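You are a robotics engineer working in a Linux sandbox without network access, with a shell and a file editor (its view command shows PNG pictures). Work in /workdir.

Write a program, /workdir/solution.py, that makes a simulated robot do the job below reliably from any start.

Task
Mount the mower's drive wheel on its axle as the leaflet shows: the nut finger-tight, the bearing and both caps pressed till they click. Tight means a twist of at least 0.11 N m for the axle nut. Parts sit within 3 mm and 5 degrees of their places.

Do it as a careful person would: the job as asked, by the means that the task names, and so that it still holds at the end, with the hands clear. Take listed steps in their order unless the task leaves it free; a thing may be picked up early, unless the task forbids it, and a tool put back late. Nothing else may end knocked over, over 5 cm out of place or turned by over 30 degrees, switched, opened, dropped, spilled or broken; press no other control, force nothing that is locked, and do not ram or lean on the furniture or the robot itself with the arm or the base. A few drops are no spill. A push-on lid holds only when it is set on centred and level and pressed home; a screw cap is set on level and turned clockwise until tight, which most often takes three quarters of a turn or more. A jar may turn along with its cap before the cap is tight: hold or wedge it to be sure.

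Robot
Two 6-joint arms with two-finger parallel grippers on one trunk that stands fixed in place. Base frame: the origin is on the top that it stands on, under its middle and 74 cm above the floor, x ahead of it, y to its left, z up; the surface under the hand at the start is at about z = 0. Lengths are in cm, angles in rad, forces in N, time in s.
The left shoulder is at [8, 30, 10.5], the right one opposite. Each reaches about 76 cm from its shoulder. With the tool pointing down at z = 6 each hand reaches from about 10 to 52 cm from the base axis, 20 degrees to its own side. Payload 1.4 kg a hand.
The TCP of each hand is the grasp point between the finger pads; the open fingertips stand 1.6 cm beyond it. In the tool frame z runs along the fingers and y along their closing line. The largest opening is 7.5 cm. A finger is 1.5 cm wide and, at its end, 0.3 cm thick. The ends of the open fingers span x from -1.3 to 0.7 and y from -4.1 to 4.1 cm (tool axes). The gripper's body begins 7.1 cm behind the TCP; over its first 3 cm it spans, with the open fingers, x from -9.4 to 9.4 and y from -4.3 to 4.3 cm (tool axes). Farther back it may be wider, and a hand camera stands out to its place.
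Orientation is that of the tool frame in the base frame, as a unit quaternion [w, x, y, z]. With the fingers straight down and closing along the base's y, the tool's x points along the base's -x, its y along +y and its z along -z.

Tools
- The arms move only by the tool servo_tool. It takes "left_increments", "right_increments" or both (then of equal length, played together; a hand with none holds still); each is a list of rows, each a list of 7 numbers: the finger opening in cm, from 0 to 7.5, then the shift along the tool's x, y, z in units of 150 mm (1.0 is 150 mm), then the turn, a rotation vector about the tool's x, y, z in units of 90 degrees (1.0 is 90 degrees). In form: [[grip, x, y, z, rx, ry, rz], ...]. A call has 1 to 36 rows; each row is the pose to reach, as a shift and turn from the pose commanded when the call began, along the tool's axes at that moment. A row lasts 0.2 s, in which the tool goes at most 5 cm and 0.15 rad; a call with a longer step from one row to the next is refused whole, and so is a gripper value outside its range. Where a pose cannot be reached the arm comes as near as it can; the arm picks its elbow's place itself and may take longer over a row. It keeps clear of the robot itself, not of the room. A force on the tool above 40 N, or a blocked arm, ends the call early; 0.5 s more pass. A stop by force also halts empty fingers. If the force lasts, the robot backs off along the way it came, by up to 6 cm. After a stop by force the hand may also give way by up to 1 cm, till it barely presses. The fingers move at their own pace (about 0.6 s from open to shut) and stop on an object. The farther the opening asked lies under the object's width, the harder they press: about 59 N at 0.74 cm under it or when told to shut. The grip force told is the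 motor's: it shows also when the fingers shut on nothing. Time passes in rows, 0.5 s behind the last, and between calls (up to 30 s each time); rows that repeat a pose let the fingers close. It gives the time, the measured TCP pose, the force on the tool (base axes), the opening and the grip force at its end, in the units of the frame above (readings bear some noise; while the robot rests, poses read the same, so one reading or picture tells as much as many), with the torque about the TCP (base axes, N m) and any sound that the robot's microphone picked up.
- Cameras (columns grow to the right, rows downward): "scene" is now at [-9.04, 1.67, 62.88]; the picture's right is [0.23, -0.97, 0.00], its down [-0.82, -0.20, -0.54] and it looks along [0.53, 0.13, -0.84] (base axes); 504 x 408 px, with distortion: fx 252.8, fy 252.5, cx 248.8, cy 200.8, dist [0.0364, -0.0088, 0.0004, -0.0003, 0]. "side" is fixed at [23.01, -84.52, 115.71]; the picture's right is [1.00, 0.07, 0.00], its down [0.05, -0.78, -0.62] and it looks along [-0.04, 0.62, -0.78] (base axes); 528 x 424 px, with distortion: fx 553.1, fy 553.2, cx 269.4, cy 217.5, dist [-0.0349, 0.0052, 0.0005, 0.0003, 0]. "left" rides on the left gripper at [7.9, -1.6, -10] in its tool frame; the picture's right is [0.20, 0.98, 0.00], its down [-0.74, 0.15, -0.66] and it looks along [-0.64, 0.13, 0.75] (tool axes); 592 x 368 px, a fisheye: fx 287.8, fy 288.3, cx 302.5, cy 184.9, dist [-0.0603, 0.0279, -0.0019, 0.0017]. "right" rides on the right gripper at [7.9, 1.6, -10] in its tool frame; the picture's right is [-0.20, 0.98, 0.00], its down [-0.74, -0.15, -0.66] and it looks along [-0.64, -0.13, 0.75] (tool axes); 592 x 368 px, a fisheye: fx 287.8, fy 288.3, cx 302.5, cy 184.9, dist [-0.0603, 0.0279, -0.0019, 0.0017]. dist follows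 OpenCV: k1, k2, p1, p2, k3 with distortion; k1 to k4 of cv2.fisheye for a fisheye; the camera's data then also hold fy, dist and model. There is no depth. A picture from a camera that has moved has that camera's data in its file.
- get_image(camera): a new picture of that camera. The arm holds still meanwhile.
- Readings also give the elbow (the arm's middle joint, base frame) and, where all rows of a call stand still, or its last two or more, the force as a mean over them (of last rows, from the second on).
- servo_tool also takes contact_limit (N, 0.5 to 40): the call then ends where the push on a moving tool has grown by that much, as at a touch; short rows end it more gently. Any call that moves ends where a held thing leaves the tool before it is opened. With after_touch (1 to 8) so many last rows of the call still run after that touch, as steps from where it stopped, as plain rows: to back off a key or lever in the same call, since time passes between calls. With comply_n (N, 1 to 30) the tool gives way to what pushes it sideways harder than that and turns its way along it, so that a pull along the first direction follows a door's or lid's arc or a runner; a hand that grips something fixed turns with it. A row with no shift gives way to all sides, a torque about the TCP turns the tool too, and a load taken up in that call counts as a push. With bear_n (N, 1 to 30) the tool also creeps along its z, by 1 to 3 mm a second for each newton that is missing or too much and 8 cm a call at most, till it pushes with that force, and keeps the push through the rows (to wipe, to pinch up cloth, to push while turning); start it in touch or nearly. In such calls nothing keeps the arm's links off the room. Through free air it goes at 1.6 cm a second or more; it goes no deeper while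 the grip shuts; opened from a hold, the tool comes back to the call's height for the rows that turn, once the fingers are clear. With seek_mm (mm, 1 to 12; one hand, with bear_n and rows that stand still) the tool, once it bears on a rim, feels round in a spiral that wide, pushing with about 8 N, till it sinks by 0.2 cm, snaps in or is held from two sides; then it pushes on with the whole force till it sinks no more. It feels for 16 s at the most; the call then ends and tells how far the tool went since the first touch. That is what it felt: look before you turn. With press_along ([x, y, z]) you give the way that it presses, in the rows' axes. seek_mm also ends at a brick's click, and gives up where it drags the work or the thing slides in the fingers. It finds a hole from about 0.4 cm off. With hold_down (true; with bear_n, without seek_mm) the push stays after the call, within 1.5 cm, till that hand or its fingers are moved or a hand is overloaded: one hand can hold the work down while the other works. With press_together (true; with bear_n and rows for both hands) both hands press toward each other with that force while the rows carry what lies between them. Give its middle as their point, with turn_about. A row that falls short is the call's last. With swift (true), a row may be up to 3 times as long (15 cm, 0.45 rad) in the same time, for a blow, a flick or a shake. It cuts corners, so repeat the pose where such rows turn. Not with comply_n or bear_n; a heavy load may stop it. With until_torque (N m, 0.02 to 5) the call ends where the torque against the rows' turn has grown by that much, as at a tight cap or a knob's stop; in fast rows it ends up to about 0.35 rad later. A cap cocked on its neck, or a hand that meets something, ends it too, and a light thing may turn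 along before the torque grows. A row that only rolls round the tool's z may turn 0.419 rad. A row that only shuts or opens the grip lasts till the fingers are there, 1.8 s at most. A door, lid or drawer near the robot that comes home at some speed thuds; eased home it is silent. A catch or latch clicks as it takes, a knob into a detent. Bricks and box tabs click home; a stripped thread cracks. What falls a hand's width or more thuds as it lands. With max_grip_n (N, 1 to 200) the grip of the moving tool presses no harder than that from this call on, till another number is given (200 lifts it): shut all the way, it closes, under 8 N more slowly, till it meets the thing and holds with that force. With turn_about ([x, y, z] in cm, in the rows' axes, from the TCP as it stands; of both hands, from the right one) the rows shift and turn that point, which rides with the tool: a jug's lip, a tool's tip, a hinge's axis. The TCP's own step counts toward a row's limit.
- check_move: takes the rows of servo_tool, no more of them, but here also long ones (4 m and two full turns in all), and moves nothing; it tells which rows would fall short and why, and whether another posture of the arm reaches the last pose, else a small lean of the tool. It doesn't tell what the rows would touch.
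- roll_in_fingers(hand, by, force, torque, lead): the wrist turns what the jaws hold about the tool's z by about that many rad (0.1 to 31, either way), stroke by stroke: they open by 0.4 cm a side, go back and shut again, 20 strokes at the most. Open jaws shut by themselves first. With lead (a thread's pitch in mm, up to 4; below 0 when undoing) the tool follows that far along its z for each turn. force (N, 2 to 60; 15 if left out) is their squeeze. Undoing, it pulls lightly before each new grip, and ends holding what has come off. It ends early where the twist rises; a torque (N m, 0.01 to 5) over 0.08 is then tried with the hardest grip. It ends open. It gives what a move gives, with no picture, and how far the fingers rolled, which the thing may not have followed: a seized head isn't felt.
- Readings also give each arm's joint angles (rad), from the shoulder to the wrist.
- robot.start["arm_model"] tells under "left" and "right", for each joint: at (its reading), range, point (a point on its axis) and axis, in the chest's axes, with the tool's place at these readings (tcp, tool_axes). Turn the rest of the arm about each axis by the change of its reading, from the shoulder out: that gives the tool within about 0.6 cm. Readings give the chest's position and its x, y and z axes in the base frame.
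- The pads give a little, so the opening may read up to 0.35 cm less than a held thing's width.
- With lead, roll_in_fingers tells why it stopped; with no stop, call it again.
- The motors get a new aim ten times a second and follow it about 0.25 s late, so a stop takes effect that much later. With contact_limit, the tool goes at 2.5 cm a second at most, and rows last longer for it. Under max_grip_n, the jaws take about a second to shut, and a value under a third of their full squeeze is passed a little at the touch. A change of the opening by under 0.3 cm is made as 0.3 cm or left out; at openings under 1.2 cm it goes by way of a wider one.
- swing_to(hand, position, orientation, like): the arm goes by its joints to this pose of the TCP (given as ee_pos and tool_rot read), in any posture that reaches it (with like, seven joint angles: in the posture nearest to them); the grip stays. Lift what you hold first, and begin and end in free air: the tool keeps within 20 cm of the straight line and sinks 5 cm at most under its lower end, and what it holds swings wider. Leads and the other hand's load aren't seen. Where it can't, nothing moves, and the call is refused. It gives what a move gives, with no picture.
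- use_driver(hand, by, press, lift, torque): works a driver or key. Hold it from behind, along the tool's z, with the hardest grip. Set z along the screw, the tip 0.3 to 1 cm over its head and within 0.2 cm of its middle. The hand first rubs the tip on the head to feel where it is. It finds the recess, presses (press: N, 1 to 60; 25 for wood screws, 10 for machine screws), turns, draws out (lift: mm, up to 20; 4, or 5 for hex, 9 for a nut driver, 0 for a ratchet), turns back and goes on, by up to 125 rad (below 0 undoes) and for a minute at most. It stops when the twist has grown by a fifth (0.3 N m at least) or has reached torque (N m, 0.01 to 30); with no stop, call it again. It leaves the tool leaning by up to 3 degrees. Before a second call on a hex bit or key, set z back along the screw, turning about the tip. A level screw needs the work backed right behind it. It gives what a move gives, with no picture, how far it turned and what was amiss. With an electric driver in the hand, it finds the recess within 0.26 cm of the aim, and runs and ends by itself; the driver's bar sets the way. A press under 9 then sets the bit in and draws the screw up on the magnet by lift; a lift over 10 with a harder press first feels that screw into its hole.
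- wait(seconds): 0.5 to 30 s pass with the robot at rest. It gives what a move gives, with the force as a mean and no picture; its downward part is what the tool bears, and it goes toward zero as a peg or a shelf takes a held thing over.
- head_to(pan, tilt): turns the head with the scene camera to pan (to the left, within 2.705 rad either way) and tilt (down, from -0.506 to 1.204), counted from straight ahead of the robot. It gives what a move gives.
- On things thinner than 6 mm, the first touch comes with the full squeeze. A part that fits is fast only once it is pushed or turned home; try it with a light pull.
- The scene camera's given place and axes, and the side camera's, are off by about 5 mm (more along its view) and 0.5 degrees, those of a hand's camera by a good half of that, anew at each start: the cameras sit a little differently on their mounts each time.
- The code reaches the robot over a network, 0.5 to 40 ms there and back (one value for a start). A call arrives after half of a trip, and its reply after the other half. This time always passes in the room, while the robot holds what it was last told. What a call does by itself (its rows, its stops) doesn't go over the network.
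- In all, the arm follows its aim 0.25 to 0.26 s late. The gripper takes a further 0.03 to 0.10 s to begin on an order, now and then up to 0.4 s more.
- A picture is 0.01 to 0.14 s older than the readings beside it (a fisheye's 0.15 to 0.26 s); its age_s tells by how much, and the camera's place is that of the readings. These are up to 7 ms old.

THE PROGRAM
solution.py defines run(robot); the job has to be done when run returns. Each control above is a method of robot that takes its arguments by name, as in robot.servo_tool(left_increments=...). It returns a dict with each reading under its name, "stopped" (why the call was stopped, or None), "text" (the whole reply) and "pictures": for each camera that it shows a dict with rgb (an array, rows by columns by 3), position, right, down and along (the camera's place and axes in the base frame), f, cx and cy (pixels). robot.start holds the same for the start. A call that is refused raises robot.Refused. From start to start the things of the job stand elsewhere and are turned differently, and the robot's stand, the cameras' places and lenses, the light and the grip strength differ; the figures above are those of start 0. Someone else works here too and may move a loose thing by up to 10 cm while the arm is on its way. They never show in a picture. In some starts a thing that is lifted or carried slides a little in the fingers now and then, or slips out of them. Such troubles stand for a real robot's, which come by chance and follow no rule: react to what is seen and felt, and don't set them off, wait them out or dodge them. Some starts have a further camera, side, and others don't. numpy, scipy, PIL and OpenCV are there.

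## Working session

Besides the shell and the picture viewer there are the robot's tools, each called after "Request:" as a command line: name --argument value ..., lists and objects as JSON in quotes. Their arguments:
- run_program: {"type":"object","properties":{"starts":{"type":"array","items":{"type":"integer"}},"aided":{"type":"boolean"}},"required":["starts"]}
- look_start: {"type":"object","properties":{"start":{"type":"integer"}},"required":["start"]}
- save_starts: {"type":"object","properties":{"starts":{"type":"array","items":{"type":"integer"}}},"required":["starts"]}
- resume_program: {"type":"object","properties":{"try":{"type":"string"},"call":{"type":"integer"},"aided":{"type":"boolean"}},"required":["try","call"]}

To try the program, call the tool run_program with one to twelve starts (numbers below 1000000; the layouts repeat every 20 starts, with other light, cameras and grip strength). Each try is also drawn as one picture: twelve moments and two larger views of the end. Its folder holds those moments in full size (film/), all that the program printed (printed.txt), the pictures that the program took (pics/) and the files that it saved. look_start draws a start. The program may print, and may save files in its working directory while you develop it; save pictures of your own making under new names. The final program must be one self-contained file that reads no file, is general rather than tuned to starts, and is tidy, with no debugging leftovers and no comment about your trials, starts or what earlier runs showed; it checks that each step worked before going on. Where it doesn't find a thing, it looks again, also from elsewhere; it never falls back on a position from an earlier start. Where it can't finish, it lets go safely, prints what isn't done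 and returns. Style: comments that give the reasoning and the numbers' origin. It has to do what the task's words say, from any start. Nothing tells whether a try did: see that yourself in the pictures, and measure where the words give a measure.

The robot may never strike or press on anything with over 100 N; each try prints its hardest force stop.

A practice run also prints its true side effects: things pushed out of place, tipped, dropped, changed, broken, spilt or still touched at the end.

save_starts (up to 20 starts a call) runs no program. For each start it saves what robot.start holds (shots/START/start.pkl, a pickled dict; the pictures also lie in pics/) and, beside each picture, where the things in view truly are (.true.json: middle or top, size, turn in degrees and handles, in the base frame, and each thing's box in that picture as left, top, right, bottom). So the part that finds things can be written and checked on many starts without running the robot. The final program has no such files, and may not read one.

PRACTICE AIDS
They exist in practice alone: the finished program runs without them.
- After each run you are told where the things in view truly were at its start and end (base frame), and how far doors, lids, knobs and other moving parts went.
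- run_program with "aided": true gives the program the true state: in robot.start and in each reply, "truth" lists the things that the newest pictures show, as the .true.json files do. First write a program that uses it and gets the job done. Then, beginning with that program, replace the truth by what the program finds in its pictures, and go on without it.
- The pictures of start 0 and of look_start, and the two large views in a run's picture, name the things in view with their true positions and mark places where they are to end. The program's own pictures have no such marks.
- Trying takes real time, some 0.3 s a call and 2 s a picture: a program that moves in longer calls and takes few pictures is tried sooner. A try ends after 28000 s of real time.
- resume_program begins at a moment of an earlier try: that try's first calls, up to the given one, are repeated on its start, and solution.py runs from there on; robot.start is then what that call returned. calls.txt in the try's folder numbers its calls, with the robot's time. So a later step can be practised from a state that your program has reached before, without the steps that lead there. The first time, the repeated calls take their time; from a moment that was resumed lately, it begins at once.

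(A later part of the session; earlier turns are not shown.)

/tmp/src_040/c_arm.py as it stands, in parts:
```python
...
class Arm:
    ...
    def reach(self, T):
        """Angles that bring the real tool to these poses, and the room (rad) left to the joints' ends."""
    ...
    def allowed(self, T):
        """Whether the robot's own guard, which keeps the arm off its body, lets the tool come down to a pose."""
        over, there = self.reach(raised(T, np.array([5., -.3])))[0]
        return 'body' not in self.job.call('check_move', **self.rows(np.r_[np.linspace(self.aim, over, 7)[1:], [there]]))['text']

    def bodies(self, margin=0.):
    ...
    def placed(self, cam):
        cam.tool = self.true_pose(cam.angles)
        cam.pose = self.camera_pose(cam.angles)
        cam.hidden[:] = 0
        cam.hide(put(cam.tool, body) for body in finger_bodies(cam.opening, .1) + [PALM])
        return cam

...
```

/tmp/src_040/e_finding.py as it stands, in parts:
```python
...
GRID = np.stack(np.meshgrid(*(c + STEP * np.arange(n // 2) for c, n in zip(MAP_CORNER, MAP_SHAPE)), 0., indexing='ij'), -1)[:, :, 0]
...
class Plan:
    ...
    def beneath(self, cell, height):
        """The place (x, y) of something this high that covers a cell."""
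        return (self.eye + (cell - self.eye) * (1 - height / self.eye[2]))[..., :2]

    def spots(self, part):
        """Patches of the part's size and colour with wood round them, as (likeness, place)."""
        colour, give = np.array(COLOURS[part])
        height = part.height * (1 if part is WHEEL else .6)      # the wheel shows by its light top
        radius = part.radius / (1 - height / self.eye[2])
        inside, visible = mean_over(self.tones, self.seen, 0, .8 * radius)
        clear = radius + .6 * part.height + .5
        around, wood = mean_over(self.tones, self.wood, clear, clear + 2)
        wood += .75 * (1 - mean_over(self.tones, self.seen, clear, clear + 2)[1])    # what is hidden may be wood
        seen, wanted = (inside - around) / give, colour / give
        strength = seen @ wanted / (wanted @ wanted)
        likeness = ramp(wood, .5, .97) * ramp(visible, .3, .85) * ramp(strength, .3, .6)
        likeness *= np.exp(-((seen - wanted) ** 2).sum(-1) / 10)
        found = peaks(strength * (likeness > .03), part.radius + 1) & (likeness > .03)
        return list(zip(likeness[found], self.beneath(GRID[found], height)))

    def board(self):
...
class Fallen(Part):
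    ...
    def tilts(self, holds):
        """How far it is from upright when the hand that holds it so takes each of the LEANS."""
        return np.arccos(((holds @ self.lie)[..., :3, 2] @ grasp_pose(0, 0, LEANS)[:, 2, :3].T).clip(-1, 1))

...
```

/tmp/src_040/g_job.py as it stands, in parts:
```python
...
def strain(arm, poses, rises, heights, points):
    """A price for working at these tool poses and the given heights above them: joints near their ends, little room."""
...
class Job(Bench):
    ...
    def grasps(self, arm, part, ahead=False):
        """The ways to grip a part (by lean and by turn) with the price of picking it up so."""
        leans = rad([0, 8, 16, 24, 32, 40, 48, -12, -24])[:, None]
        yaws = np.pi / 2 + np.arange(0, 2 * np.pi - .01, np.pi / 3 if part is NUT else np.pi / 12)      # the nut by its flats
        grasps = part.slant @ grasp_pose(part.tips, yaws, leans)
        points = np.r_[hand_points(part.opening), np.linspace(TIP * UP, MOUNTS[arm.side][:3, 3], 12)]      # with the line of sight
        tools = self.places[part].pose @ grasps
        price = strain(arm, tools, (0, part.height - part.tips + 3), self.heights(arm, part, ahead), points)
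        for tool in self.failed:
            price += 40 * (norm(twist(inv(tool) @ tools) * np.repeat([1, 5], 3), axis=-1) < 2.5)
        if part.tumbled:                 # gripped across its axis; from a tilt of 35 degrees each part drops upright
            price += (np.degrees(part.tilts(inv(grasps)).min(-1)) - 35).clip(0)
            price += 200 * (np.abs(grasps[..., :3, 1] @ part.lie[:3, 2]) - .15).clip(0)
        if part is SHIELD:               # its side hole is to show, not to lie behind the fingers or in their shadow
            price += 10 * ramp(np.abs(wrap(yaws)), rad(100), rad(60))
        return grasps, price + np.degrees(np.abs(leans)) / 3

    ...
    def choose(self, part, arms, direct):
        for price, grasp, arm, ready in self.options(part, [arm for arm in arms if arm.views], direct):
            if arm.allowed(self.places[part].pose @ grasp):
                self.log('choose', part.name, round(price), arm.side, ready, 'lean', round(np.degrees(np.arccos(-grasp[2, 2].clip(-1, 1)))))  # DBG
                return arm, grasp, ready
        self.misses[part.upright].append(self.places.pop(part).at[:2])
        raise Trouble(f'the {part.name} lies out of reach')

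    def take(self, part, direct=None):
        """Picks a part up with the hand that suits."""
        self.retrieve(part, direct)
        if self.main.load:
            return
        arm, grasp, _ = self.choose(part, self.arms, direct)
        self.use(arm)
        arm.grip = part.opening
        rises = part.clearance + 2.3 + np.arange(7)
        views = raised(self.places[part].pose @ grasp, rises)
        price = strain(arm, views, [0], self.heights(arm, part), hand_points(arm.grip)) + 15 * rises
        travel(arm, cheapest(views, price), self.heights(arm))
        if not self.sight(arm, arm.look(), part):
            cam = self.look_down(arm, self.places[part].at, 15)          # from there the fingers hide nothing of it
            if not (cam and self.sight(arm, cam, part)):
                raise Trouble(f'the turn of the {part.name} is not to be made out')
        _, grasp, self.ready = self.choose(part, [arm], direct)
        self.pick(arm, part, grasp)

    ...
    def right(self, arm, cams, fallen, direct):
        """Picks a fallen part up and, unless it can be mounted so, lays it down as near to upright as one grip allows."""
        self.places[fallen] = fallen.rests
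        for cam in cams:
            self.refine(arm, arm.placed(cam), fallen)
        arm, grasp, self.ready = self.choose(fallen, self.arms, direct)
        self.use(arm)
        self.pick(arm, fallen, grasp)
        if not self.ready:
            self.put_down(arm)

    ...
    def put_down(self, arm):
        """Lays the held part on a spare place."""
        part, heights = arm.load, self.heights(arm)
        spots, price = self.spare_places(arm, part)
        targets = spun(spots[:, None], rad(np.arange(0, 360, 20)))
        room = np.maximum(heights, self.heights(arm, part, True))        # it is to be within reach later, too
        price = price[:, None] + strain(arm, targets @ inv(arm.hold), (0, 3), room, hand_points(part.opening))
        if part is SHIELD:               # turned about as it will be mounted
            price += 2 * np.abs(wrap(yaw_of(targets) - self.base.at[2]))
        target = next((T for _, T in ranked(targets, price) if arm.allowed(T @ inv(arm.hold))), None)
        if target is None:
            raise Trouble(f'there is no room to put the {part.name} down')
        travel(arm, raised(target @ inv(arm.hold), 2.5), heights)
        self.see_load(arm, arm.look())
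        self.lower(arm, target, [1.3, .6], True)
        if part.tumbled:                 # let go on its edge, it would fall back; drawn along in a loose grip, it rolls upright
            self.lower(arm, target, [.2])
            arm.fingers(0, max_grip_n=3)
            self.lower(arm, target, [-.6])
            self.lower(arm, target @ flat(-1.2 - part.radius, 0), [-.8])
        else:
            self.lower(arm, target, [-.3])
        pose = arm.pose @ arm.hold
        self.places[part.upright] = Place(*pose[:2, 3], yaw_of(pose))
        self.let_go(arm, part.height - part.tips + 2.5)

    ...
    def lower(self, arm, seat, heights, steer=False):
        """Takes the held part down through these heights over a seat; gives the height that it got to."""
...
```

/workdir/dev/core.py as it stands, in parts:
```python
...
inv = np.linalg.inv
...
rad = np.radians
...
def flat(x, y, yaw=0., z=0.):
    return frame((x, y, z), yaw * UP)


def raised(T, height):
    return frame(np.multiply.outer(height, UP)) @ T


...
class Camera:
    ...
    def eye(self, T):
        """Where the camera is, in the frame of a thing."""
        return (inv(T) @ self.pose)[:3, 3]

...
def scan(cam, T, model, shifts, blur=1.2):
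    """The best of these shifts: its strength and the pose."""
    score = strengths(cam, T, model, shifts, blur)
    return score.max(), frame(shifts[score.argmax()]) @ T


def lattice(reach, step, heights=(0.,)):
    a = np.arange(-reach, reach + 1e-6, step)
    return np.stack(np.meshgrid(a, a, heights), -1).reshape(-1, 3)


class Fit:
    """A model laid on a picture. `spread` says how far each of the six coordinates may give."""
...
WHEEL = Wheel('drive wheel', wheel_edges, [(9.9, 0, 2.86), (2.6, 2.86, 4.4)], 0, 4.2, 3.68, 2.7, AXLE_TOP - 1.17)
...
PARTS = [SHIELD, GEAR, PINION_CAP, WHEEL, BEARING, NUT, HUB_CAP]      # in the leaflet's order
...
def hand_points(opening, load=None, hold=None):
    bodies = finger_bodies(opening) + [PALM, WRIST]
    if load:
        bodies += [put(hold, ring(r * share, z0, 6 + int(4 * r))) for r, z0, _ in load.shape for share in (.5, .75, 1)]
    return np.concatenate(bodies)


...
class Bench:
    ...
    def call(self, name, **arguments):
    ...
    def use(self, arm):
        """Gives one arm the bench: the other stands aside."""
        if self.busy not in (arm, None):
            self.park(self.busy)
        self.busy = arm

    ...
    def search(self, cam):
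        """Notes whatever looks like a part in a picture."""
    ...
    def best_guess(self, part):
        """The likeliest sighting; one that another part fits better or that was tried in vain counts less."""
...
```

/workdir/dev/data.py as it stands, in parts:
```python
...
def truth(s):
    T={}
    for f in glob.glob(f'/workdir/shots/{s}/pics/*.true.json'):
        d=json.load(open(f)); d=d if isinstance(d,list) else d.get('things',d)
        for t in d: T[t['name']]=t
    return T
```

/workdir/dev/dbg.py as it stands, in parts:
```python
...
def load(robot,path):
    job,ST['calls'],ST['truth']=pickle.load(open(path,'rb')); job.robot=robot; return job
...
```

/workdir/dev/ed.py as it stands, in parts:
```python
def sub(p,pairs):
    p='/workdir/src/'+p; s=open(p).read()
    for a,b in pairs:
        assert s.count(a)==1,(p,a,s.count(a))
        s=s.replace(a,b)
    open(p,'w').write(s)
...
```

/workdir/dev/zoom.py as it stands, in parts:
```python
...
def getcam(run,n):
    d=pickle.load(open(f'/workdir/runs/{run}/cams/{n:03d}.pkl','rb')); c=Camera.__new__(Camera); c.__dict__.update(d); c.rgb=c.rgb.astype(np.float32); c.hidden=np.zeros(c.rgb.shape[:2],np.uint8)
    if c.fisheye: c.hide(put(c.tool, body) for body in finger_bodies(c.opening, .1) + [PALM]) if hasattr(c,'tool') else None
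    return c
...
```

```bash
cd /workdir && python3 - <<'E'
import sys; sys.path.insert(0,'dev')
from ed import *
sub('e_finding.py',[("""        return list(zip(likeness[found], self.beneath(GRID[found], height)))
""","""        spots = zip(likeness[found], self.beneath(GRID[found], height))
        return [self.wheel(*spot) if part is WHEEL else spot for spot in spots]

    def wheel(self, likeness, at):
        \"\"\"The wheel seldom has bare wood all round it, so its edges decide: they score over 50, those of other things under 40.\"\"\"
        pose = scan(self.cam, flat(*at), WHEEL.edges(self.cam.eye(flat(*at))), lattice(4.5, .3), 2)[1]
        fit = Fit(self.cam, WHEEL.edges, pose, np.r_[.5, .5, .3, rad([1, 1, .01])])
        return (np.tanh(fit.merit / 55), fit.pose[:2, 3]) if fit.merit > 40 else (likeness / 2, at)
""")])
sub('c_arm.py',[("""        \"\"\"Whether the robot's own guard, which keeps the arm off its body, lets the tool come down to a pose.\"\"\"
        over, there = self.reach(raised(T, np.array([5., -.3])))[0]
        return 'body' not in self.job.call('check_move', **self.rows(np.r_[np.linspace(self.aim, over, 7)[1:], [there]]))['text']
""","""        \"\"\"Whether the guard that keeps the arm off the rest of the robot lets the tool come down to a pose.\"\"\"
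        over, there = self.reach(raised(T, np.array([5., -.3])))[0]
        rows = self.rows(np.r_[np.linspace(self.aim, over, 7)[1:], [there]])
        return 'would meet' not in self.job.call('check_move', **rows)['text']
"""),
("""            if str(len(piece)) in re.findall(r'\\d+', short.partition('(')[0]):
""","""            if 'would meet' in short or str(len(piece)) in re.findall(r'\\d+', short.partition('(')[0]):
""")])
sub('g_job.py',[("""[arm for arm in arms if arm.views], direct):
            if arm.allowed""","""[arm for arm in arms if arm.views], direct):
            self.use(arm)
            if arm.allowed"""),
("""        arm, grasp, _ = self.choose(part, self.arms, direct)
        self.use(arm)
""","""        arm, grasp, _ = self.choose(part, self.arms, direct)
"""),
("""        arm, grasp, self.ready = self.choose(fallen, self.arms, direct)
        self.use(arm)
""","""        arm, grasp, self.ready = self.choose(fallen, self.arms, direct)
"""),
("""            price += (np.degrees(part.tilts(inv(grasps)).min(-1)) - 35).clip(0)
""","""            price += 2.5 * (np.degrees(part.tilts(inv(grasps)).min(-1)) - 35).clip(0)
"""),
("""        price = price[:, None] + strain(arm, targets @ inv(arm.hold), (0, 3), room, hand_points(part.opening))
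""","""        drag = flat(-(1.2 + part.radius) * part.tumbled, 0)
        ends = np.stack([targets, targets @ drag]) @ inv(arm.hold)
        price = price[:, None] + strain(arm, ends, (0, 3), room, hand_points(part.opening)).max(0)
"""),
("""            self.lower(arm, target @ flat(-1.2 - part.radius, 0), [-.8])
""","""            self.lower(arm, target @ drag, [-.8])
""")])
E
python3 build.py; cp dev/drv_full.py solution.py; cat dev/dry.py | head -30; python3 - <<'E'
import sys,time; sys.path.insert(0,'/workdir/dev')
from zoom import *
for run in ['037_start0','037_start14','037_start17','037_start19','038_start5','038_start18','038_start4']:
    job=load(None,f'/workdir/runs/{run}/state_surveyed.pkl'); job.sightings={p:[] for p in PARTS}; job.places={}
    cams=[p.cam for p in job.overview]
    for n in range(1,22):
        c=getcam(run,n)
        if c.side!='scene': cams.append([a for a in job.arms if a.side==c.side][0].placed(c))
        if 'drive wheel' in c.truth: t=c.truth['drive wheel']['centre']
    t0=time.time()
    for c in cams: job.search(c)
    print(run,job.best_guess(WHEEL),t,time.time()-t0)
E
```

```text
import sys; sys.path.insert(0,'/workdir/dev')
from data import *
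import core,time
from core import *
np.set_printoptions(suppress=True,precision=2,linewidth=220)
V='-v' in sys.argv
class Fake:
    class Refused(Exception): pass
    def __init__(s,n):
        s.n=n; s.start=pickle.load(open(f'/workdir/shots/{n}/start.pkl','rb')); s.r={k:v for k,v in s.start.items() if k!='pictures'}; s.shots=0; s.calls=0; s.pan=0
    def head_to(s,pan,tilt): s.pan=pan; return dict(s.r)
    def get_image(s,camera):
        s.shots+=1
        if s.shots<=3 or s.n==12: return {'pictures':s.start['pictures']}
        return {'pictures':{'scene':pic(rundir(s.n)+'/pics/%s_scene.png'%{0:'007',.8:'009',-.8:'005'}[s.pan])}}
    def servo_tool(s,**k):
        s.calls+=1; side='left' if 'left_increments' in k else 'right'; rows=np.array(k[side+'_increments']); arm=[a for a in s.job.arms if a.side==side][0]
        P=np.r_[[np.eye(4)],nudge(rows[:,1:]*ROW_UNITS)]; st=twist(inv(P[:-1])@P[1:])
        if norm(st[:,:3],axis=1).max()>5 or norm(st[:,3:],axis=1).max()>.15: raise s.Refused(f'long row {norm(st[:,:3],axis=1).max():.1f} {norm(st[:,3:],axis=1).max():.2f}')
        q=arm.aim
        for p in P[1:]: q=arm.inverse(arm.forward(arm.aim)@p,q)[0]
        q=q-arm.lag; T=arm.forward(q); a=np.zeros(7); a[JOINTS]=q
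        s.r=dict(s.r); s.r.update({side+'_ee_pos':T[:3,3].tolist(),side+'_tool_rot':np.roll(Rotation.from_matrix(T[:3,:3]).as_quat(),1).tolist(),side+'_joint angles':a.tolist(),side+'_opening':rows[-1,0] or s.job.current.width-.1,'stopped':None})
        return s.r
out=[]
def log(self,*a):
    if V: print(*a)
    if a[0] in('choose','TROUBLE'): out.append(' '.join(map(str,a[1:])).replace("'",'').replace('True','T').replace('False','F').replace(', ',',').replace('left','L').replace('right','R'))
    if a[0]=='  travel' and a[2]>400: out.append(f'!travel {a[2]} {a[3][-1]}')
Bench.log=log; Bench.note=Bench.record=Bench.show=Bench.save=lambda *a:None
037_start0 (np.float64(0.9168004955768198), array([30.574, 45.29 ])) [29.0, 44.9, 2.2] 9.551241397857666
037_start14 (np.float64(0.9176427334285501), array([39.656, 55.046])) [38.7, 54.1, 2.2] 9.952461957931519
037_start17 (np.float64(0.9058536721678605), array([29.148, 50.176])) [29.1, 49.4, 2.2] 9.503374576568604
037_start19 (np.float64(0.7877163049970748), array([26.634, 45.631])) [26.4, 45.4, 2.2] 9.891588926315308
038_start5 (np.float64(0.9232077359117421), array([26.559, 44.945])) [27.1, 45.3, 2.2] 9.383460760116577
038_start18 (np.float64(0.8681345130173241), array([27.712, 39.195])) [28.0, 39.9, 2.2] 9.57506537437439
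038_start4 (np.float64(0.8854610239198448), array([32.812, 61.738])) [31.8, 61.1, 2.2] 9.465880393981934
```

Request:
run_program --starts '[1000,1001,1002,1003,1004,1005,1006,1007,1008,1009,1010,1011]' --aided false

```text
start 1000: the program ran to its end; ended at 873 s after 466 calls; force stops 0; side effects: none; picture: runs/041_start1000/film.png
truly, at the start (base frame, cm): dust shield middle [43.4, -21.3, 0.8], turned -85.0 degrees; pinion gear middle [36.3, 16.4, 0.7], turned 13.0 degrees; drive wheel middle [29.0, 44.9, 2.2], turned -28.0 degrees; pinion cap middle [28.9, -14.9, 0.5], turned 43.0 degrees; wheel bearing middle [42.4, 3.8, 0.6], turned 32.0 degrees; axle nut middle [30.4, -35.9, 0.6], turned 153.0 degrees; hub cap middle [11.6, -3.9, 1.5], turned 25.0 degrees; wheel leaflet middle [57.9, 20.5, 13.3], turned -84.0 degrees; carburetor middle [35.7, -49.5, 2.6], turned -102.0 degrees; hank of rope middle [64.0, -33.0, 4.4], turned -84.0 degrees; insulator block middle [25.7, -49.3, 0.7], turned -82.0 degrees; spacer plate middle [38.5, -60.0, 1.6], turned -90.0 degrees; carburetor gasket middle [32.0, -60.0, 1.5], turned -90.0 degrees; gasket stand middle [32.0, -60.0, 0.7], turned -90.0 degrees; port gasket middle [25.5, -60.0, 1.5], turned -90.0 degrees; paint can middle [61.0, 64.0, 7.9], turned -70.0 degrees
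truly, at the end (base frame, cm): dust shield middle [26.5, 16.1, 3.1], turned -90.0 degrees; pinion gear middle [31.5, 16.0, 3.3], turned -22.0 degrees; drive wheel middle [26.5, 16.0, 4.9], turned -98.0 degrees; pinion cap middle [31.5, 16.0, 4.5], turned 92.0 degrees; wheel bearing middle [26.5, 16.0, 6.7], turned 91.0 degrees; axle nut middle [26.5, 16.0, 8.0], turned 99.0 degrees; hub cap middle [26.5, 16.0, 7.6], turned 65.0 degrees; insulator block middle [25.7, -49.3, 0.7], turned -82.0 degrees; port gasket middle [25.5, -60.0, 1.5], turned -90.0 degrees; carburetor gasket middle [32.0, -60.0, 1.5], turned -90.0 degrees; gasket stand middle [32.0, -60.0, 0.7], turned -90.0 degrees; carburetor middle [35.7, -49.5, 2.6], turned -102.0 degrees; spacer plate middle [38.5, -60.0, 1.6], turned -90.0 degrees
Trouble: the axle nut is not where it was seen
The drive wheel is mounted.

start 1001: the program ran to its end; ended at 856 s after 459 calls; force stops 0; side effects: none; picture: runs/041_start1001/film.png
truly, at the start (base frame, cm): dust shield middle [32.7, -5.4, 0.8], turned -83.0 degrees; pinion gear middle [45.9, 24.8, 0.7], turned 4.0 degrees; drive wheel middle [24.8, 53.2, 2.2], turned 34.0 degrees; pinion cap middle [23.0, 26.1, 0.5], turned 138.0 degrees; wheel bearing middle [16.9, 17.9, 0.6], turned -138.0 degrees; axle nut middle [13.7, -11.0, 0.6], turned 89.0 degrees; hub cap middle [48.9, -6.4, 1.5], turned -66.0 degrees; carburetor middle [40.7, -39.5, 2.6], turned -102.0 degrees; insulator block middle [30.7, -39.3, 0.7], turned -82.0 degrees; carburetor gasket middle [37.0, -50.0, 1.5], turned -90.0 degrees; spacer plate middle [43.5, -50.0, 1.6], turned -90.0 degrees; wheel leaflet middle [63.1, 34.1, 13.3], turned -80.0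 degrees; gasket stand middle [37.0, -50.0, 0.7], turned -90.0 degrees; port gasket middle [30.5, -50.0, 1.5], turned -90.0 degrees; hank of rope middle [69.0, -23.0, 4.4], turned -84.0 degrees
truly, at the end (base frame, cm): dust shield middle [31.5, 26.0, 3.1], turned -90.0 degrees; pinion gear middle [36.5, 26.0, 3.3], turned 80.0 degrees; drive wheel middle [31.5, 26.0, 4.9], turned -25.0 degrees; pinion cap middle [36.5, 26.0, 4.5], turned -172.0 degrees; wheel bearing middle [31.5, 26.0, 6.7], turned -35.0 degrees; axle nut middle [31.5, 26.0, 8.0], turned -111.0 degrees; hub cap middle [31.5, 26.0, 7.6], turned 24.0 degrees; port gasket middle [30.5, -50.0, 1.5], turned -90.0 degrees; insulator block middle [30.7, -39.3, 0.7], turned -82.0 degrees; carburetor gasket middle [37.0, -50.0, 1.5], turned -90.0 degrees; gasket stand middle [37.0, -50.0, 0.7], turned -90.0 degrees; carburetor middle [40.7, -39.5, 2.6], turned -102.0 degrees; spacer plate middle [43.5, -50.0, 1.6], turned -90.0 degrees; air cleaner base middle [30.5, -87.0, 0.6], turned -86.0 degrees
The drive wheel is mounted.

start 1002: the program ran to its end; ended at 802 s after 421 calls; force stops 0; side effects: none; picture: runs/041_start1002/film.png
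truly, at the start (base frame, cm): dust shield middle [43.3, 15.3, 0.8], turned -74.0 degrees; pinion gear middle [17.3, 28.4, 0.7], turned 13.0 degrees; drive wheel middle [19.1, 62.4, 2.2], turned -138.0 degrees; pinion cap middle [25.6, 13.2, 0.5], turned -117.0 degrees; wheel bearing middle [22.3, 22.8, 0.6], turned -28.0 degrees; axle nut middle [23.7, -9.4, 0.6], turned 6.0 degrees; hub cap middle [18.4, 2.8, 1.5], turned -144.0 degrees; carburetor middle [40.7, -29.5, 2.6], turned -102.0 degrees; insulator block middle [30.7, -29.3, 0.7], turned -82.0 degrees; carburetor gasket middle [37.0, -40.0, 1.5], turned -90.0 degrees; spacer plate middle [43.5, -40.0, 1.6], turned -90.0 degrees; gasket stand middle [37.0, -40.0, 0.7], turned -90.0 degrees; port gasket middle [30.5, -40.0, 1.5], turned -90.0 degrees; wheel leaflet middle [64.5, 33.9, 13.3], turned -89.0 degrees; hank of rope middle [69.0, -13.0, 4.4], turned -84.0 degrees; carburetor leaflet middle [65.9, -63.0, 13.3], turned -90.0 degrees
truly, at the end (base frame, cm): dust shield middle [31.5, 36.1, 3.1], turned -91.0 degrees; pinion gear middle [36.5, 36.0, 3.3], turned -40.0 degrees; drive wheel middle [31.5, 36.0, 4.9], turned 172.0 degrees; pinion cap middle [36.5, 36.0, 4.5], turned -68.0 degrees; wheel bearing middle [31.5, 36.0, 6.7], turned -28.0 degrees; axle nut middle [31.5, 36.0, 8.0], turned 89.0 degrees; hub cap middle [31.5, 36.0, 7.6], turned -74.0 degrees; port gasket middle [30.5, -40.0, 1.5], turned -90.0 degrees; carburetor gasket middle [37.0, -40.0, 1.5], turned -90.0 degrees; gasket stand middle [37.0, -40.0, 0.7], turned -90.0 degrees; insulator block middle [30.7, -29.3, 0.7], turned -82.0 degrees; spacer plate middle [43.5, -40.0, 1.6], turned -90.0 degrees; air cleaner base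 middle [30.5, -77.0, 0.6], turned -86.0 degrees; carburetor middle [40.7, -29.5, 2.6], turned -102.0 degrees; foam pad middle [39.5, -77.0, 0.5], turned -85.0 degrees
The drive wheel is mounted.

start 1003: the program ran to its end; ended at 949 s after 487 calls; force stops 0; side effects: none; picture: runs/041_start1003/film.png
truly, at the start (base frame, cm): dust shield middle [35.9, -6.4, 0.8], turned 139.0 degrees; pinion gear middle [20.0, -0.7, 0.7], turned 26.0 degrees; drive wheel middle [37.2, 36.6, 2.2], turned 100.0 degrees; pinion cap middle [25.2, 10.6, 0.5], turned 125.0 degrees; wheel bearing middle [27.0, -22.4, 0.6], turned -172.0 degrees; axle nut middle [26.3, -36.9, 0.6], turned 123.0 degrees; hub cap middle [37.4, -27.9, 1.5], turned 105.0 degrees; carburetor middle [40.7, -49.5, 2.6], turned -102.0 degrees; insulator block middle [30.7, -49.3, 0.7], turned -82.0 degrees; hank of rope middle [69.0, -33.0, 4.4], turned -84.0 degrees; wheel leaflet middle [64.4, 10.0, 13.3], turned -95.0 degrees; carburetor gasket middle [37.0, -60.0, 1.5], turned -90.0 degrees; spacer plate middle [43.5, -60.0, 1.6], turned -90.0 degrees; gasket stand middle [37.0, -60.0, 0.7], turned -90.0 degrees; port gasket middle [30.5, -60.0, 1.5], turned -90.0 degrees; paint can middle [66.0, 64.0, 7.9], turned -70.0 degrees
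truly, at the end (base frame, cm): dust shield middle [31.5, 16.0, 3.1], turned -90.0 degrees; pinion gear middle [36.5, 16.0, 3.3], turned 131.0 degrees; drive wheel middle [31.5, 16.0, 4.9], turned 61.0 degrees; pinion cap middle [36.5, 16.0, 4.5], turned -95.0 degrees; wheel bearing middle [31.5, 16.0, 6.7], turned -82.0 degrees; axle nut middle [31.5, 16.0, 8.0], turned -2.0 degrees; hub cap middle [31.5, 16.0, 7.6], turned -84.0 degrees; insulator block middle [30.7, -49.3, 0.7], turned -82.0 degrees; port gasket middle [30.5, -60.0, 1.5], turned -90.0 degrees; carburetor gasket middle [37.0, -60.0, 1.5], turned -90.0 degrees; gasket stand middle [37.0, -60.0, 0.7], turned -90.0 degrees; carburetor middle [40.7, -49.5, 2.6], turned -102.0 degrees; spacer plate middle [43.5, -60.0, 1.6], turned -90.0 degrees
The drive wheel is mounted.

start 1004: the program ran to its end; ended at 840 s after 436 calls; force stops 0; side effects: none; picture: runs/041_start1004/film.png
truly, at the start (base frame, cm): dust shield middle [43.7, -1.6, 0.8], turned 40.0 degrees; pinion gear middle [19.5, 14.0, 0.7], turned 169.0 degrees; drive wheel middle [31.8, 61.1, 2.2], turned -48.0 degrees; pinion cap middle [20.7, -13.1, 0.5], turned 139.0 degrees; wheel bearing middle [25.9, -2.0, 0.6], turned 148.0 degrees; axle nut middle [30.5, -17.5, 0.6], turned -115.0 degrees; hub cap middle [36.2, -24.4, 1.5], turned -92.0 degrees; carburetor middle [40.7, -39.5, 2.6], turned -102.0 degrees; insulator block middle [30.7, -39.3, 0.7], turned -82.0 degrees; carburetor gasket middle [37.0, -50.0, 1.5], turned -90.0 degrees; spacer plate middle [43.5, -50.0, 1.6], turned -90.0 degrees; gasket stand middle [37.0, -50.0, 0.7], turned -90.0 degrees; port gasket middle [30.5, -50.0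, 1.5], turned -90.0 degrees; wheel leaflet middle [65.8, 26.6, 13.3], turned -89.0 degrees; hank of rope middle [69.0, -23.0, 4.4], turned -84.0 degrees
truly, at the end (base frame, cm): dust shield middle [31.5, 26.0, 3.1], turned -90.0 degrees; pinion gear middle [36.5, 26.0, 3.3], turned -135.0 degrees; drive wheel middle [31.5, 26.0, 4.9], turned -106.0 degrees; pinion cap middle [36.5, 26.0, 4.5], turned -155.0 degrees; wheel bearing middle [31.5, 26.0, 6.7], turned -162.0 degrees; axle nut middle [31.5, 26.0, 8.0], turned -3.0 degrees; hub cap middle [31.5, 26.0, 7.6], turned -4.0 degrees; port gasket middle [30.5, -50.0, 1.5], turned -90.0 degrees; insulator block middle [30.7, -39.3, 0.7], turned -82.0 degrees; carburetor gasket middle [37.0, -50.0, 1.5], turned -90.0 degrees; gasket stand middle [37.0, -50.0, 0.7], turned -90.0 degrees; carburetor middle [40.7, -39.5, 2.6], turned -102.0 degrees; spacer plate middle [43.5, -50.0, 1.6], turned -90.0 degrees
The drive wheel is mounted.

start 1005: the program ran to its end; ended at 925 s after 491 calls; force stops 0; side effects: none; picture: runs/041_start1005/film.png
truly, at the start (base frame, cm): dust shield middle [31.3, -6.4, 0.8], turned -162.0 degrees; pinion gear middle [41.5, -23.3, 0.7], turned 51.0 degrees; drive wheel middle [27.1, 45.3, 2.2], turned 66.0 degrees; pinion cap middle [45.3, -2.5, 0.5], turned 154.0 degrees; wheel bearing middle [19.6, -22.3, 0.6], turned 59.0 degrees; axle nut middle [12.5, 12.1, 0.6], turned -138.0 degrees; hub cap middle [12.4, -5.3, 1.5], turned 59.0 degrees; carburetor middle [35.7, -49.5, 2.6], turned -102.0 degrees; wheel leaflet middle [60.2, 13.8, 13.3], turned -89.0 degrees; hank of rope middle [64.0, -33.0, 4.4], turned -84.0 degrees; insulator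 block middle [25.7, -49.3, 0.7], turned -82.0 degrees; spacer plate middle [38.5, -60.0, 1.6], turned -90.0 degrees; carburetor gasket middle [32.0, -60.0, 1.5], turned -90.0 degrees; gasket stand middle [32.0, -60.0, 0.7], turned -90.0 degrees; port gasket middle [25.5, -60.0, 1.5], turned -90.0 degrees; paint can middle [61.0, 64.0, 7.9], turned -70.0 degrees
truly, at the end (base frame, cm): dust shield middle [26.5, 16.1, 3.1], turned -90.0 degrees; drive wheel middle [26.5, 16.0, 4.9], turned 5.0 degrees; pinion cap middle [31.5, 16.0, 4.5], turned 33.0 degrees; wheel bearing middle [26.5, 16.0, 6.7], turned 99.0 degrees; axle nut middle [26.5, 16.0, 8.0], turned 51.0 degrees; hub cap middle [26.5, 16.0, 7.6], turned 99.0 degrees; insulator block middle [25.7, -49.3, 0.7], turned -82.0 degrees; port gasket middle [25.5, -60.0, 1.5], turned -90.0 degrees; carburetor gasket middle [32.0, -60.0, 1.5], turned -90.0 degrees; gasket stand middle [32.0, -60.0, 0.7], turned -90.0 degrees; carburetor middle [35.7, -49.5, 2.6], turned -102.0 degrees; spacer plate middle [38.5, -60.0, 1.6], turned -90.0 degrees
The drive wheel is mounted.

start 1006: the program ran to its end; ended at 938 s after 512 calls; force stops 0; side effects: none; picture: runs/041_start1006/film.png
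truly, at the start (base frame, cm): dust shield middle [41.5, -11.1, 0.8], turned -157.0 degrees; pinion gear middle [47.4, 11.3, 0.7], turned -16.0 degrees; drive wheel middle [30.3, 38.0, 2.2], turned -166.0 degrees; pinion cap middle [49.5, 18.4, 0.5], turned -132.0 degrees; wheel bearing middle [28.2, -31.2, 0.6], turned -169.0 degrees; axle nut middle [20.1, -1.3, 0.6], turned -131.0 degrees; hub cap middle [48.8, -28.6, 1.5], turned -95.0 degrees; carburetor middle [40.7, -49.5, 2.6], turned -102.0 degrees; insulator block middle [30.7, -49.3, 0.7], turned -82.0 degrees; hank of rope middle [69.0, -33.0, 4.4], turned -84.0 degrees; carburetor gasket middle [37.0, -60.0, 1.5], turned -90.0 degrees; wheel leaflet middle [66.3, 10.2, 13.3], turned -91.0 degrees; spacer plate middle [43.5, -60.0, 1.6], turned -90.0 degrees; gasket stand middle [37.0, -60.0, 0.7], turned -90.0 degrees; port gasket middle [30.5, -60.0, 1.5], turned -90.0 degrees; paint can middle [66.0, 64.0, 7.9], turned -70.0 degrees
truly, at the end (base frame, cm): dust shield middle [31.5, 16.0, 3.1], turned -90.0 degrees; pinion gear middle [36.5, 16.0, 3.3], turned -118.0 degrees; drive wheel middle [31.5, 16.0, 4.9], turned 154.0 degrees; pinion cap middle [36.5, 16.0, 4.5], turned -42.0 degrees; wheel bearing middle [31.5, 16.0, 6.7], turned -17.0 degrees; axle nut middle [31.5, 16.0, 8.0], turned -8.0 degrees; hub cap middle [31.5, 16.0, 7.6], turned 15.0 degrees; insulator block middle [30.7, -49.3, 0.7], turned -82.0 degrees; port gasket middle [30.5, -60.0, 1.5], turned -90.0 degrees; carburetor gasket middle [37.0, -60.0, 1.5], turned -90.0 degrees; gasket stand middle [37.0, -60.0, 0.7], turned -90.0 degrees; carburetor middle [40.7, -49.5, 2.6], turned -102.0 degrees; spacer plate middle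 [43.5, -60.0, 1.6], turned -90.0 degrees
Trouble: the dust shield does not slide on
The drive wheel is mounted.

start 1007: the program ran to its end; ended at 903 s after 467 calls; force stops 0; side effects: none; picture: runs/041_start1007/film.png
truly, at the start (base frame, cm): dust shield middle [41.7, -9.4, 0.8], turned -178.0 degrees; pinion gear middle [27.8, -18.7, 0.7], turned 88.0 degrees; drive wheel middle [29.7, 48.0, 2.2], turned 3.0 degrees; pinion cap middle [37.9, 9.9, 0.5], turned 178.0 degrees; wheel bearing middle [20.7, 17.8, 0.6], turned -111.0 degrees; axle nut middle [25.7, -11.7, 0.6], turned 103.0 degrees; hub cap middle [28.2, 2.7, 1.5], turned 162.0 degrees; carburetor middle [40.7, -39.5, 2.6], turned -102.0 degrees; insulator block middle [30.7, -39.3, 0.7], turned -82.0 degrees; carburetor gasket middle [37.0, -50.0, 1.5], turned -90.0 degrees; spacer plate middle [43.5, -50.0, 1.6], turned -90.0 degrees; gasket stand middle [37.0, -50.0, 0.7], turned -90.0 degrees; port gasket middle [30.5, -50.0, 1.5], turned -90.0 degrees; wheel leaflet middle [62.8, 16.0, 13.3], turned -85.0 degrees; hank of rope middle [69.0, -23.0, 4.4], turned -84.0 degrees
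truly, at the end (base frame, cm): dust shield middle [31.5, 26.0, 3.1], turned -90.0 degrees; drive wheel middle [31.5, 26.0, 4.9], turned -46.0 degrees; pinion cap middle [36.5, 26.0, 4.5], turned -132.0 degrees; wheel bearing middle [31.5, 26.0, 6.7], turned -109.0 degrees; axle nut middle [31.5, 26.0, 8.0], turned 11.0 degrees; hub cap middle [31.5, 26.0, 7.6], turned -158.0 degrees; port gasket middle [30.5, -50.0, 1.5], turned -90.0 degrees; insulator block middle [30.7, -39.3, 0.7], turned -82.0 degrees; carburetor gasket middle [37.0, -50.0, 1.5], turned -90.0 degrees; gasket stand middle [37.0, -50.0, 0.7], turned -90.0 degrees; carburetor middle [40.7, -39.5, 2.6], turned -102.0 degrees; spacer plate middle [43.5, -50.0, 1.6], turned -90.0 degrees
Trouble: the dust shield is not where it was seen
The drive wheel is mounted.

start 1008: the program ran to its end; ended at 942 s after 495 calls; force stops 0; side effects: none; picture: runs/041_start1008/film.png
truly, at the start (base frame, cm): dust shield middle [33.5, -13.2, 0.8], turned 166.0 degrees; pinion gear middle [54.6, -5.5, 0.7], turned 16.0 degrees; drive wheel middle [34.6, 37.3, 2.2], turned 56.0 degrees; pinion cap middle [25.1, -33.0, 0.5], turned 144.0 degrees; wheel bearing middle [33.7, -1.4, 0.6], turned 179.0 degrees; axle nut middle [45.6, 2.5, 0.6], turned -28.0 degrees; hub cap middle [47.2, -37.8, 1.5], turned -122.0 degrees; carburetor middle [40.7, -49.5, 2.6], turned -102.0 degrees; wheel leaflet middle [63.5, 21.0, 13.3], turned -93.0 degrees; insulator block middle [30.7, -49.3, 0.7], turned -82.0 degrees; hank of rope middle [69.0, -33.0, 4.4], turned -84.0 degrees; carburetor gasket middle [37.0, -60.0, 1.5], turned -90.0 degrees; spacer plate middle [43.5, -60.0, 1.6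], turned -90.0 degrees; gasket stand middle [37.0, -60.0, 0.7], turned -90.0 degrees; port gasket middle [30.5, -60.0, 1.5], turned -90.0 degrees; paint can middle [66.0, 64.0, 7.9], turned -70.0 degrees
truly, at the end (base frame, cm): dust shield middle [31.5, 16.1, 3.1], turned -89.0 degrees; pinion gear middle [36.5, 16.0, 3.3], turned 61.0 degrees; drive wheel middle [31.5, 16.0, 4.9], turned 17.0 degrees; pinion cap middle [36.5, 16.0, 4.5], turned -85.0 degrees; wheel bearing middle [31.5, 16.0, 6.7], turned -131.0 degrees; axle nut middle [31.5, 16.0, 8.0], turned 170.0 degrees; hub cap middle [31.5, 16.0, 7.6], turned -11.0 degrees; insulator block middle [30.7, -49.3, 0.7], turned -82.0 degrees; port gasket middle [30.5, -60.0, 1.5], turned -90.0 degrees; carburetor gasket middle [37.0, -60.0, 1.5], turned -90.0 degrees; gasket stand middle [37.0, -60.0, 0.7], turned -90.0 degrees; carburetor middle [40.7, -49.5, 2.6], turned -102.0 degrees; spacer plate middle [43.5, -60.0, 1.6], turned -90.0 degrees
The drive wheel is mounted.

start 1009: the program ran to its end; ended at 958 s after 544 calls; force stops 0; side effects: none; picture: runs/041_start1009/film.png
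truly, at the start (base frame, cm): dust shield middle [26.6, -16.3, 0.8], turned -78.0 degrees; pinion gear middle [40.4, 19.8, 0.7], turned 141.0 degrees; drive wheel middle [60.5, 22.1, 2.2], turned 26.0 degrees; pinion cap middle [23.4, 14.4, 0.5], turned -80.0 degrees; wheel bearing middle [11.0, -19.6, 0.6], turned 51.0 degrees; axle nut middle [17.5, -35.0, 0.6], turned -149.0 degrees; hub cap middle [12.3, 16.8, 1.5], turned -40.0 degrees; hank of rope middle [25.5, -50.9, 4.4], turned -129.0 degrees; wheel leaflet middle [62.5, -10.5, 13.3], turned -136.0 degrees; carburetor middle [-6.2, -42.6, 2.6], turned -147.0 degrees
truly, at the end (base frame, cm): dust shield middle [33.6, 10.3, 3.1], turned -134.0 degrees; pinion gear middle [37.1, 6.7, 3.3], turned 84.0 degrees; drive wheel middle [33.6, 10.2, 4.9], turned 23.0 degrees; pinion cap middle [37.1, 6.7, 4.5], turned -74.0 degrees; wheel bearing middle [33.6, 10.2, 6.7], turned 15.0 degrees; hub cap middle [33.6, 10.2, 7.6], turned 45.0 degrees; hank of rope middle [25.5, -50.9, 4.4], turned -129.0 degrees; carburetor middle [-6.2, -42.6, 2.6], turned -147.0 degrees; spacer plate middle [-11.6, -52.0, 1.6], turned -135.0 degrees; insulator block middle [-13.2, -35.4, 0.7], turned -127.0 degrees; carburetor gasket middle [-16.2, -47.4, 1.5], turned -135.0 degrees; gasket stand middle [-16.3, -47.4, 0.7], turned -135.0 degrees; port gasket middle [-20.8, -42.8, 1.5], turned -135.0 degrees
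Trouble: the pinion cap is not where it was seen
Trouble: the drive wheel is not where it was seen
The drive wheel is mounted.

start 1010: the program ran to its end; ended at 914 s after 479 calls; force stops 0; side effects: none; picture: runs/041_start1010/film.png
truly, at the start (base frame, cm): dust shield middle [37.5, -6.7, 0.8], turned 58.0 degrees; pinion gear middle [18.6, -24.1, 0.7], turned 74.0 degrees; drive wheel middle [26.9, 46.3, 2.2], turned -77.0 degrees; pinion cap middle [11.4, 4.5, 0.5], turned 59.0 degrees; wheel bearing middle [18.1, 7.2, 0.6], turned -29.0 degrees; axle nut middle [8.0, -12.7, 0.6], turned -72.0 degrees; hub cap middle [33.3, -21.7, 1.5], turned 78.0 degrees; carburetor middle [35.7, -49.5, 2.6], turned -102.0 degrees; wheel leaflet middle [59.8, 15.5, 13.3], turned -87.0 degrees; hank of rope middle [64.0, -33.0, 4.4], turned -84.0 degrees; insulator block middle [25.7, -49.3, 0.7], turned -82.0 degrees; spacer plate middle [38.5, -60.0, 1.6], turned -90.0 degrees; carburetor gasket middle [32.0, -60.0, 1.5], turned -90.0 degrees; gasket stand middle [32.0, -60.0, 0.7], turned -90.0 degrees; port gasket middle [25.5, -60.0, 1.5], turned -90.0 degrees; paint can middle [61.0, 64.0, 7.9], turned -70.0 degrees
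truly, at the end (base frame, cm): dust shield middle [26.5, 16.1, 3.1], turned -90.0 degrees; drive wheel middle [26.5, 16.0, 4.9], turned -137.0 degrees; pinion cap middle [31.5, 16.0, 4.5], turned 109.0 degrees; wheel bearing middle [26.5, 16.0, 6.7], turned -89.0 degrees; axle nut middle [26.5, 16.0, 8.0], turned -19.0 degrees; hub cap middle [26.5, 16.0, 7.6], turned 146.0 degrees; insulator block middle [25.7, -49.3, 0.7], turned -82.0 degrees; port gasket middle [25.5, -60.0, 1.5], turned -90.0 degrees; carburetor gasket middle [32.0, -60.0, 1.5], turned -90.0 degrees; gasket stand middle [32.0, -60.0, 0.7], turned -90.0 degrees; carburetor middle [35.7, -49.5, 2.6], turned -102.0 degrees; spacer plate middle [38.5, -60.0, 1.6], turned -90.0 degrees
Trouble: the dust shield is not where it was seen
The drive wheel is mounted.

start 1011: the program ran to its end; ended at 920 s after 490 calls; force stops 0; side effects: none; picture: runs/041_start1011/film.png
truly, at the start (base frame, cm): dust shield middle [34.7, -5.1, 0.8], turned -37.0 degrees; pinion gear middle [19.3, 7.9, 0.7], turned 12.0 degrees; drive wheel middle [34.6, 46.5, 2.2], turned -20.0 degrees; pinion cap middle [14.1, -14.6, 0.5], turned -89.0 degrees; wheel bearing middle [45.9, 22.1, 0.6], turned 89.0 degrees; axle nut middle [37.4, -31.9, 0.6], turned 123.0 degrees; hub cap middle [23.7, -23.1, 1.5], turned 162.0 degrees; carburetor middle [35.7, -49.5, 2.6], turned -102.0 degrees; wheel leaflet middle [60.9, 14.9, 13.3], turned -91.0 degrees; hank of rope middle [64.0, -33.0, 4.4], turned -84.0 degrees; insulator block middle [25.7, -49.3, 0.7], turned -82.0 degrees; spacer plate middle [38.5, -60.0, 1.6], turned -90.0 degrees; carburetor gasket middle [32.0, -60.0, 1.5],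 turned -90.0 degrees; gasket stand middle [32.0, -60.0, 0.7], turned -90.0 degrees; port gasket middle [25.5, -60.0, 1.5], turned -90.0 degrees; paint can middle [61.0, 64.0, 7.9], turned -70.0 degrees
truly, at the end (base frame, cm): dust shield middle [26.5, 16.0, 3.1], turned -91.0 degrees; pinion gear middle [31.5, 16.0, 3.3], turned -10.0 degrees; drive wheel middle [26.5, 16.0, 4.9], turned -79.0 degrees; pinion cap middle [31.5, 16.0, 4.5], turned -30.0 degrees; wheel bearing middle [26.5, 16.0, 6.7], turned 39.0 degrees; axle nut middle [26.5, 16.0, 8.0], turned 49.0 degrees; hub cap middle [26.5, 16.0, 7.6], turned -117.0 degrees; insulator block middle [25.7, -49.3, 0.7], turned -82.0 degrees; port gasket middle [25.5, -60.0, 1.5], turned -90.0 degrees; carburetor gasket middle [32.0, -60.0, 1.5], turned -90.0 degrees; gasket stand middle [32.0, -60.0, 0.7], turned -90.0 degrees; carburetor middle [35.7, -49.5, 2.6], turned -102.0 degrees; spacer plate middle [38.5, -60.0, 1.6], turned -90.0 degrees
Trouble: the axle nut is not where it was seen
The drive wheel is mounted.
```

```bash
cd /workdir && grep -h -o "'heard': '[^']*'" runs/03[3-9]_*/log.txt runs/04*/log.txt | sort | uniq -c; for r in runs/03[4-9]_* runs/04*; do if grep -q "pop" $r/log.txt 2>/dev/null; then echo $r; grep -B3 -A3 "pop" $r/log.txt | cut -c1-170; fi; done | head -120
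```

```text
      2 'heard': 'pop'
    136 'heard': 'snap'
      9 'heard': 'thud'
runs/037_start8
[218 375s]   fit 69 pic 56 held drive wheel: share 0.94 seen 0.85 [35.04 36.96  1.79 -0.45  1.82 -0.38]
[218 375s]   travel left 40 [[32.3, 36.3, 15.5], [29.8, 17.2, 19.0], [32.4, 15.8, 14.9]]
[219 378s] INJECT DROP drive wheel [33.1 30.1 15.7]
[220 379s]    call servo_tool {} stopped: None {'heard': 'pop'}
[220 379s] TROUBLE drive wheel injected drop
[223 382s]   travel left 17 [[32.7, 15.8, 13.5]]
[225 385s]   seat moved [-0.03  0.01 -0.01  0.02 -0.01 -0.05] 3
runs/040_start5
[465 906s]   press 22 [30.77 15.51  6.11  0.8   3.02 -0.  ] F [0.7, -0.3, 19.8] [0.04, -0.11, -0.04] clicks 0
[466 908s]    call servo_tool {} stopped: None {'heard': 'snap'}
[466 908s]   press 28 [31.   15.57  5.46  0.79  3.01  0.01] F [1.2, -1.1, 23.4] [-0.12, 0.06, 0.03] clicks 1
[467 911s]    call servo_tool {} stopped: None {'heard': 'pop'}
[468 912s]    call servo_tool {'max_grip_n': 200} stopped: None {'heard': 'snap'}
[469 915s]   travel left 8 [[31.0, 15.7, 12.0], [26.0, 15.6, 13.5], [26.0, 15.6, 13.5]]
[471 917s]   seat moved [-0.11 -0.04  0.01  0.16 -0.01 -0.2 ] 129
```

```bash
cd /workdir && for r in runs/041_*; do echo "$r $(grep -c snap $r/log.txt) | $(grep 'press .*clicks [1-9]' $r/log.txt | awk '{print $4}' | tr '\n' ' ') | $(grep ' draw ' $r/log.txt | tail -1 | cut -c1-90) | strokes $(grep -c 'stroke 0 120' $r/log.txt)"; done; grep -n "TROUBLE" runs/041_*/log.txt | cut -c1-200
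```

```text
runs/041_start1000 3 | 16 22 16  | [424 820s]   draw 0.048 [0.06, -0.02, 0.37] 1.6 -36.0 | strokes 16
runs/041_start1001 3 | 16 16 16  | [390 754s]   draw 0.06 [0.13, 0.03, 0.36] 1.63 -40.0 | strokes 16
runs/041_start1002 3 | 16 16 16  | [382 750s]   draw 0.06 [0.13, 0.0, 0.42] 1.59 -37.0 | strokes 16
runs/041_start1003 3 | 16 16 16  | [419 844s]   draw 0.06 [0.02, -0.06, 0.45] 1.61 -40.0 | strokes 16
runs/041_start1004 3 | 22 22 16  | [372 745s]   draw 0.048 [0.07, 0.13, 0.38] 1.6 -38.0 | strokes 17
runs/041_start1005 3 | 16 22 16  | [451 872s]   draw 0.06 [0.08, 0.04, 0.39] 1.59 -43.0 | strokes 16
runs/041_start1006 3 | 16 16 16  | [443 836s]   draw 0.06 [0.01, 0.03, 0.36] 1.62 -40.0 | strokes 16
runs/041_start1007 3 | 16 22 16  | [429 852s]   draw 0.06 [0.03, -0.05, 0.38] 1.63 -42.0 | strokes 16
runs/041_start1008 3 | 16 16 16  | [430 843s]   draw 0.06 [0.07, -0.04, 0.4] 1.61 -44.0 | strokes 16
runs/041_start1009 3 | 16 16 16  | [504 906s]   draw 0.048 [0.08, -0.09, 0.35] 1.62 -33.0 | strokes 16
runs/041_start1010 3 | 16 16 16  | [413 818s]   draw 0.036 [0.13, -0.02, 0.35] 1.6 -25.0 | strokes 16
runs/041_start1011 3 | 16 22 16  | [426 825s]   draw 0.048 [0.09, 0.01, 0.44] 1.6 -34.0 | strokes 16
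runs/041_start1000/log.txt:340:[274 419s] TROUBLE axle nut the axle nut is not where it was seen
runs/041_start1006/log.txt:159:[127 223s] TROUBLE dust shield the dust shield does not slide on
runs/041_start1007/log.txt:94:[72 149s] TROUBLE dust shield the dust shield is not where it was seen
runs/041_start1009/log.txt:183:[153 248s] TROUBLE pinion cap the pinion cap is not where it was seen
runs/041_start1009/log.txt:236:[198 308s] TROUBLE drive wheel the drive wheel is not where it was seen
runs/041_start1010/log.txt:96:[78 160s] TROUBLE dust shield the dust shield is not where it was seen
runs/041_start1011/log.txt:339:[276 417s] TROUBLE axle nut the axle nut is not where it was seen
```

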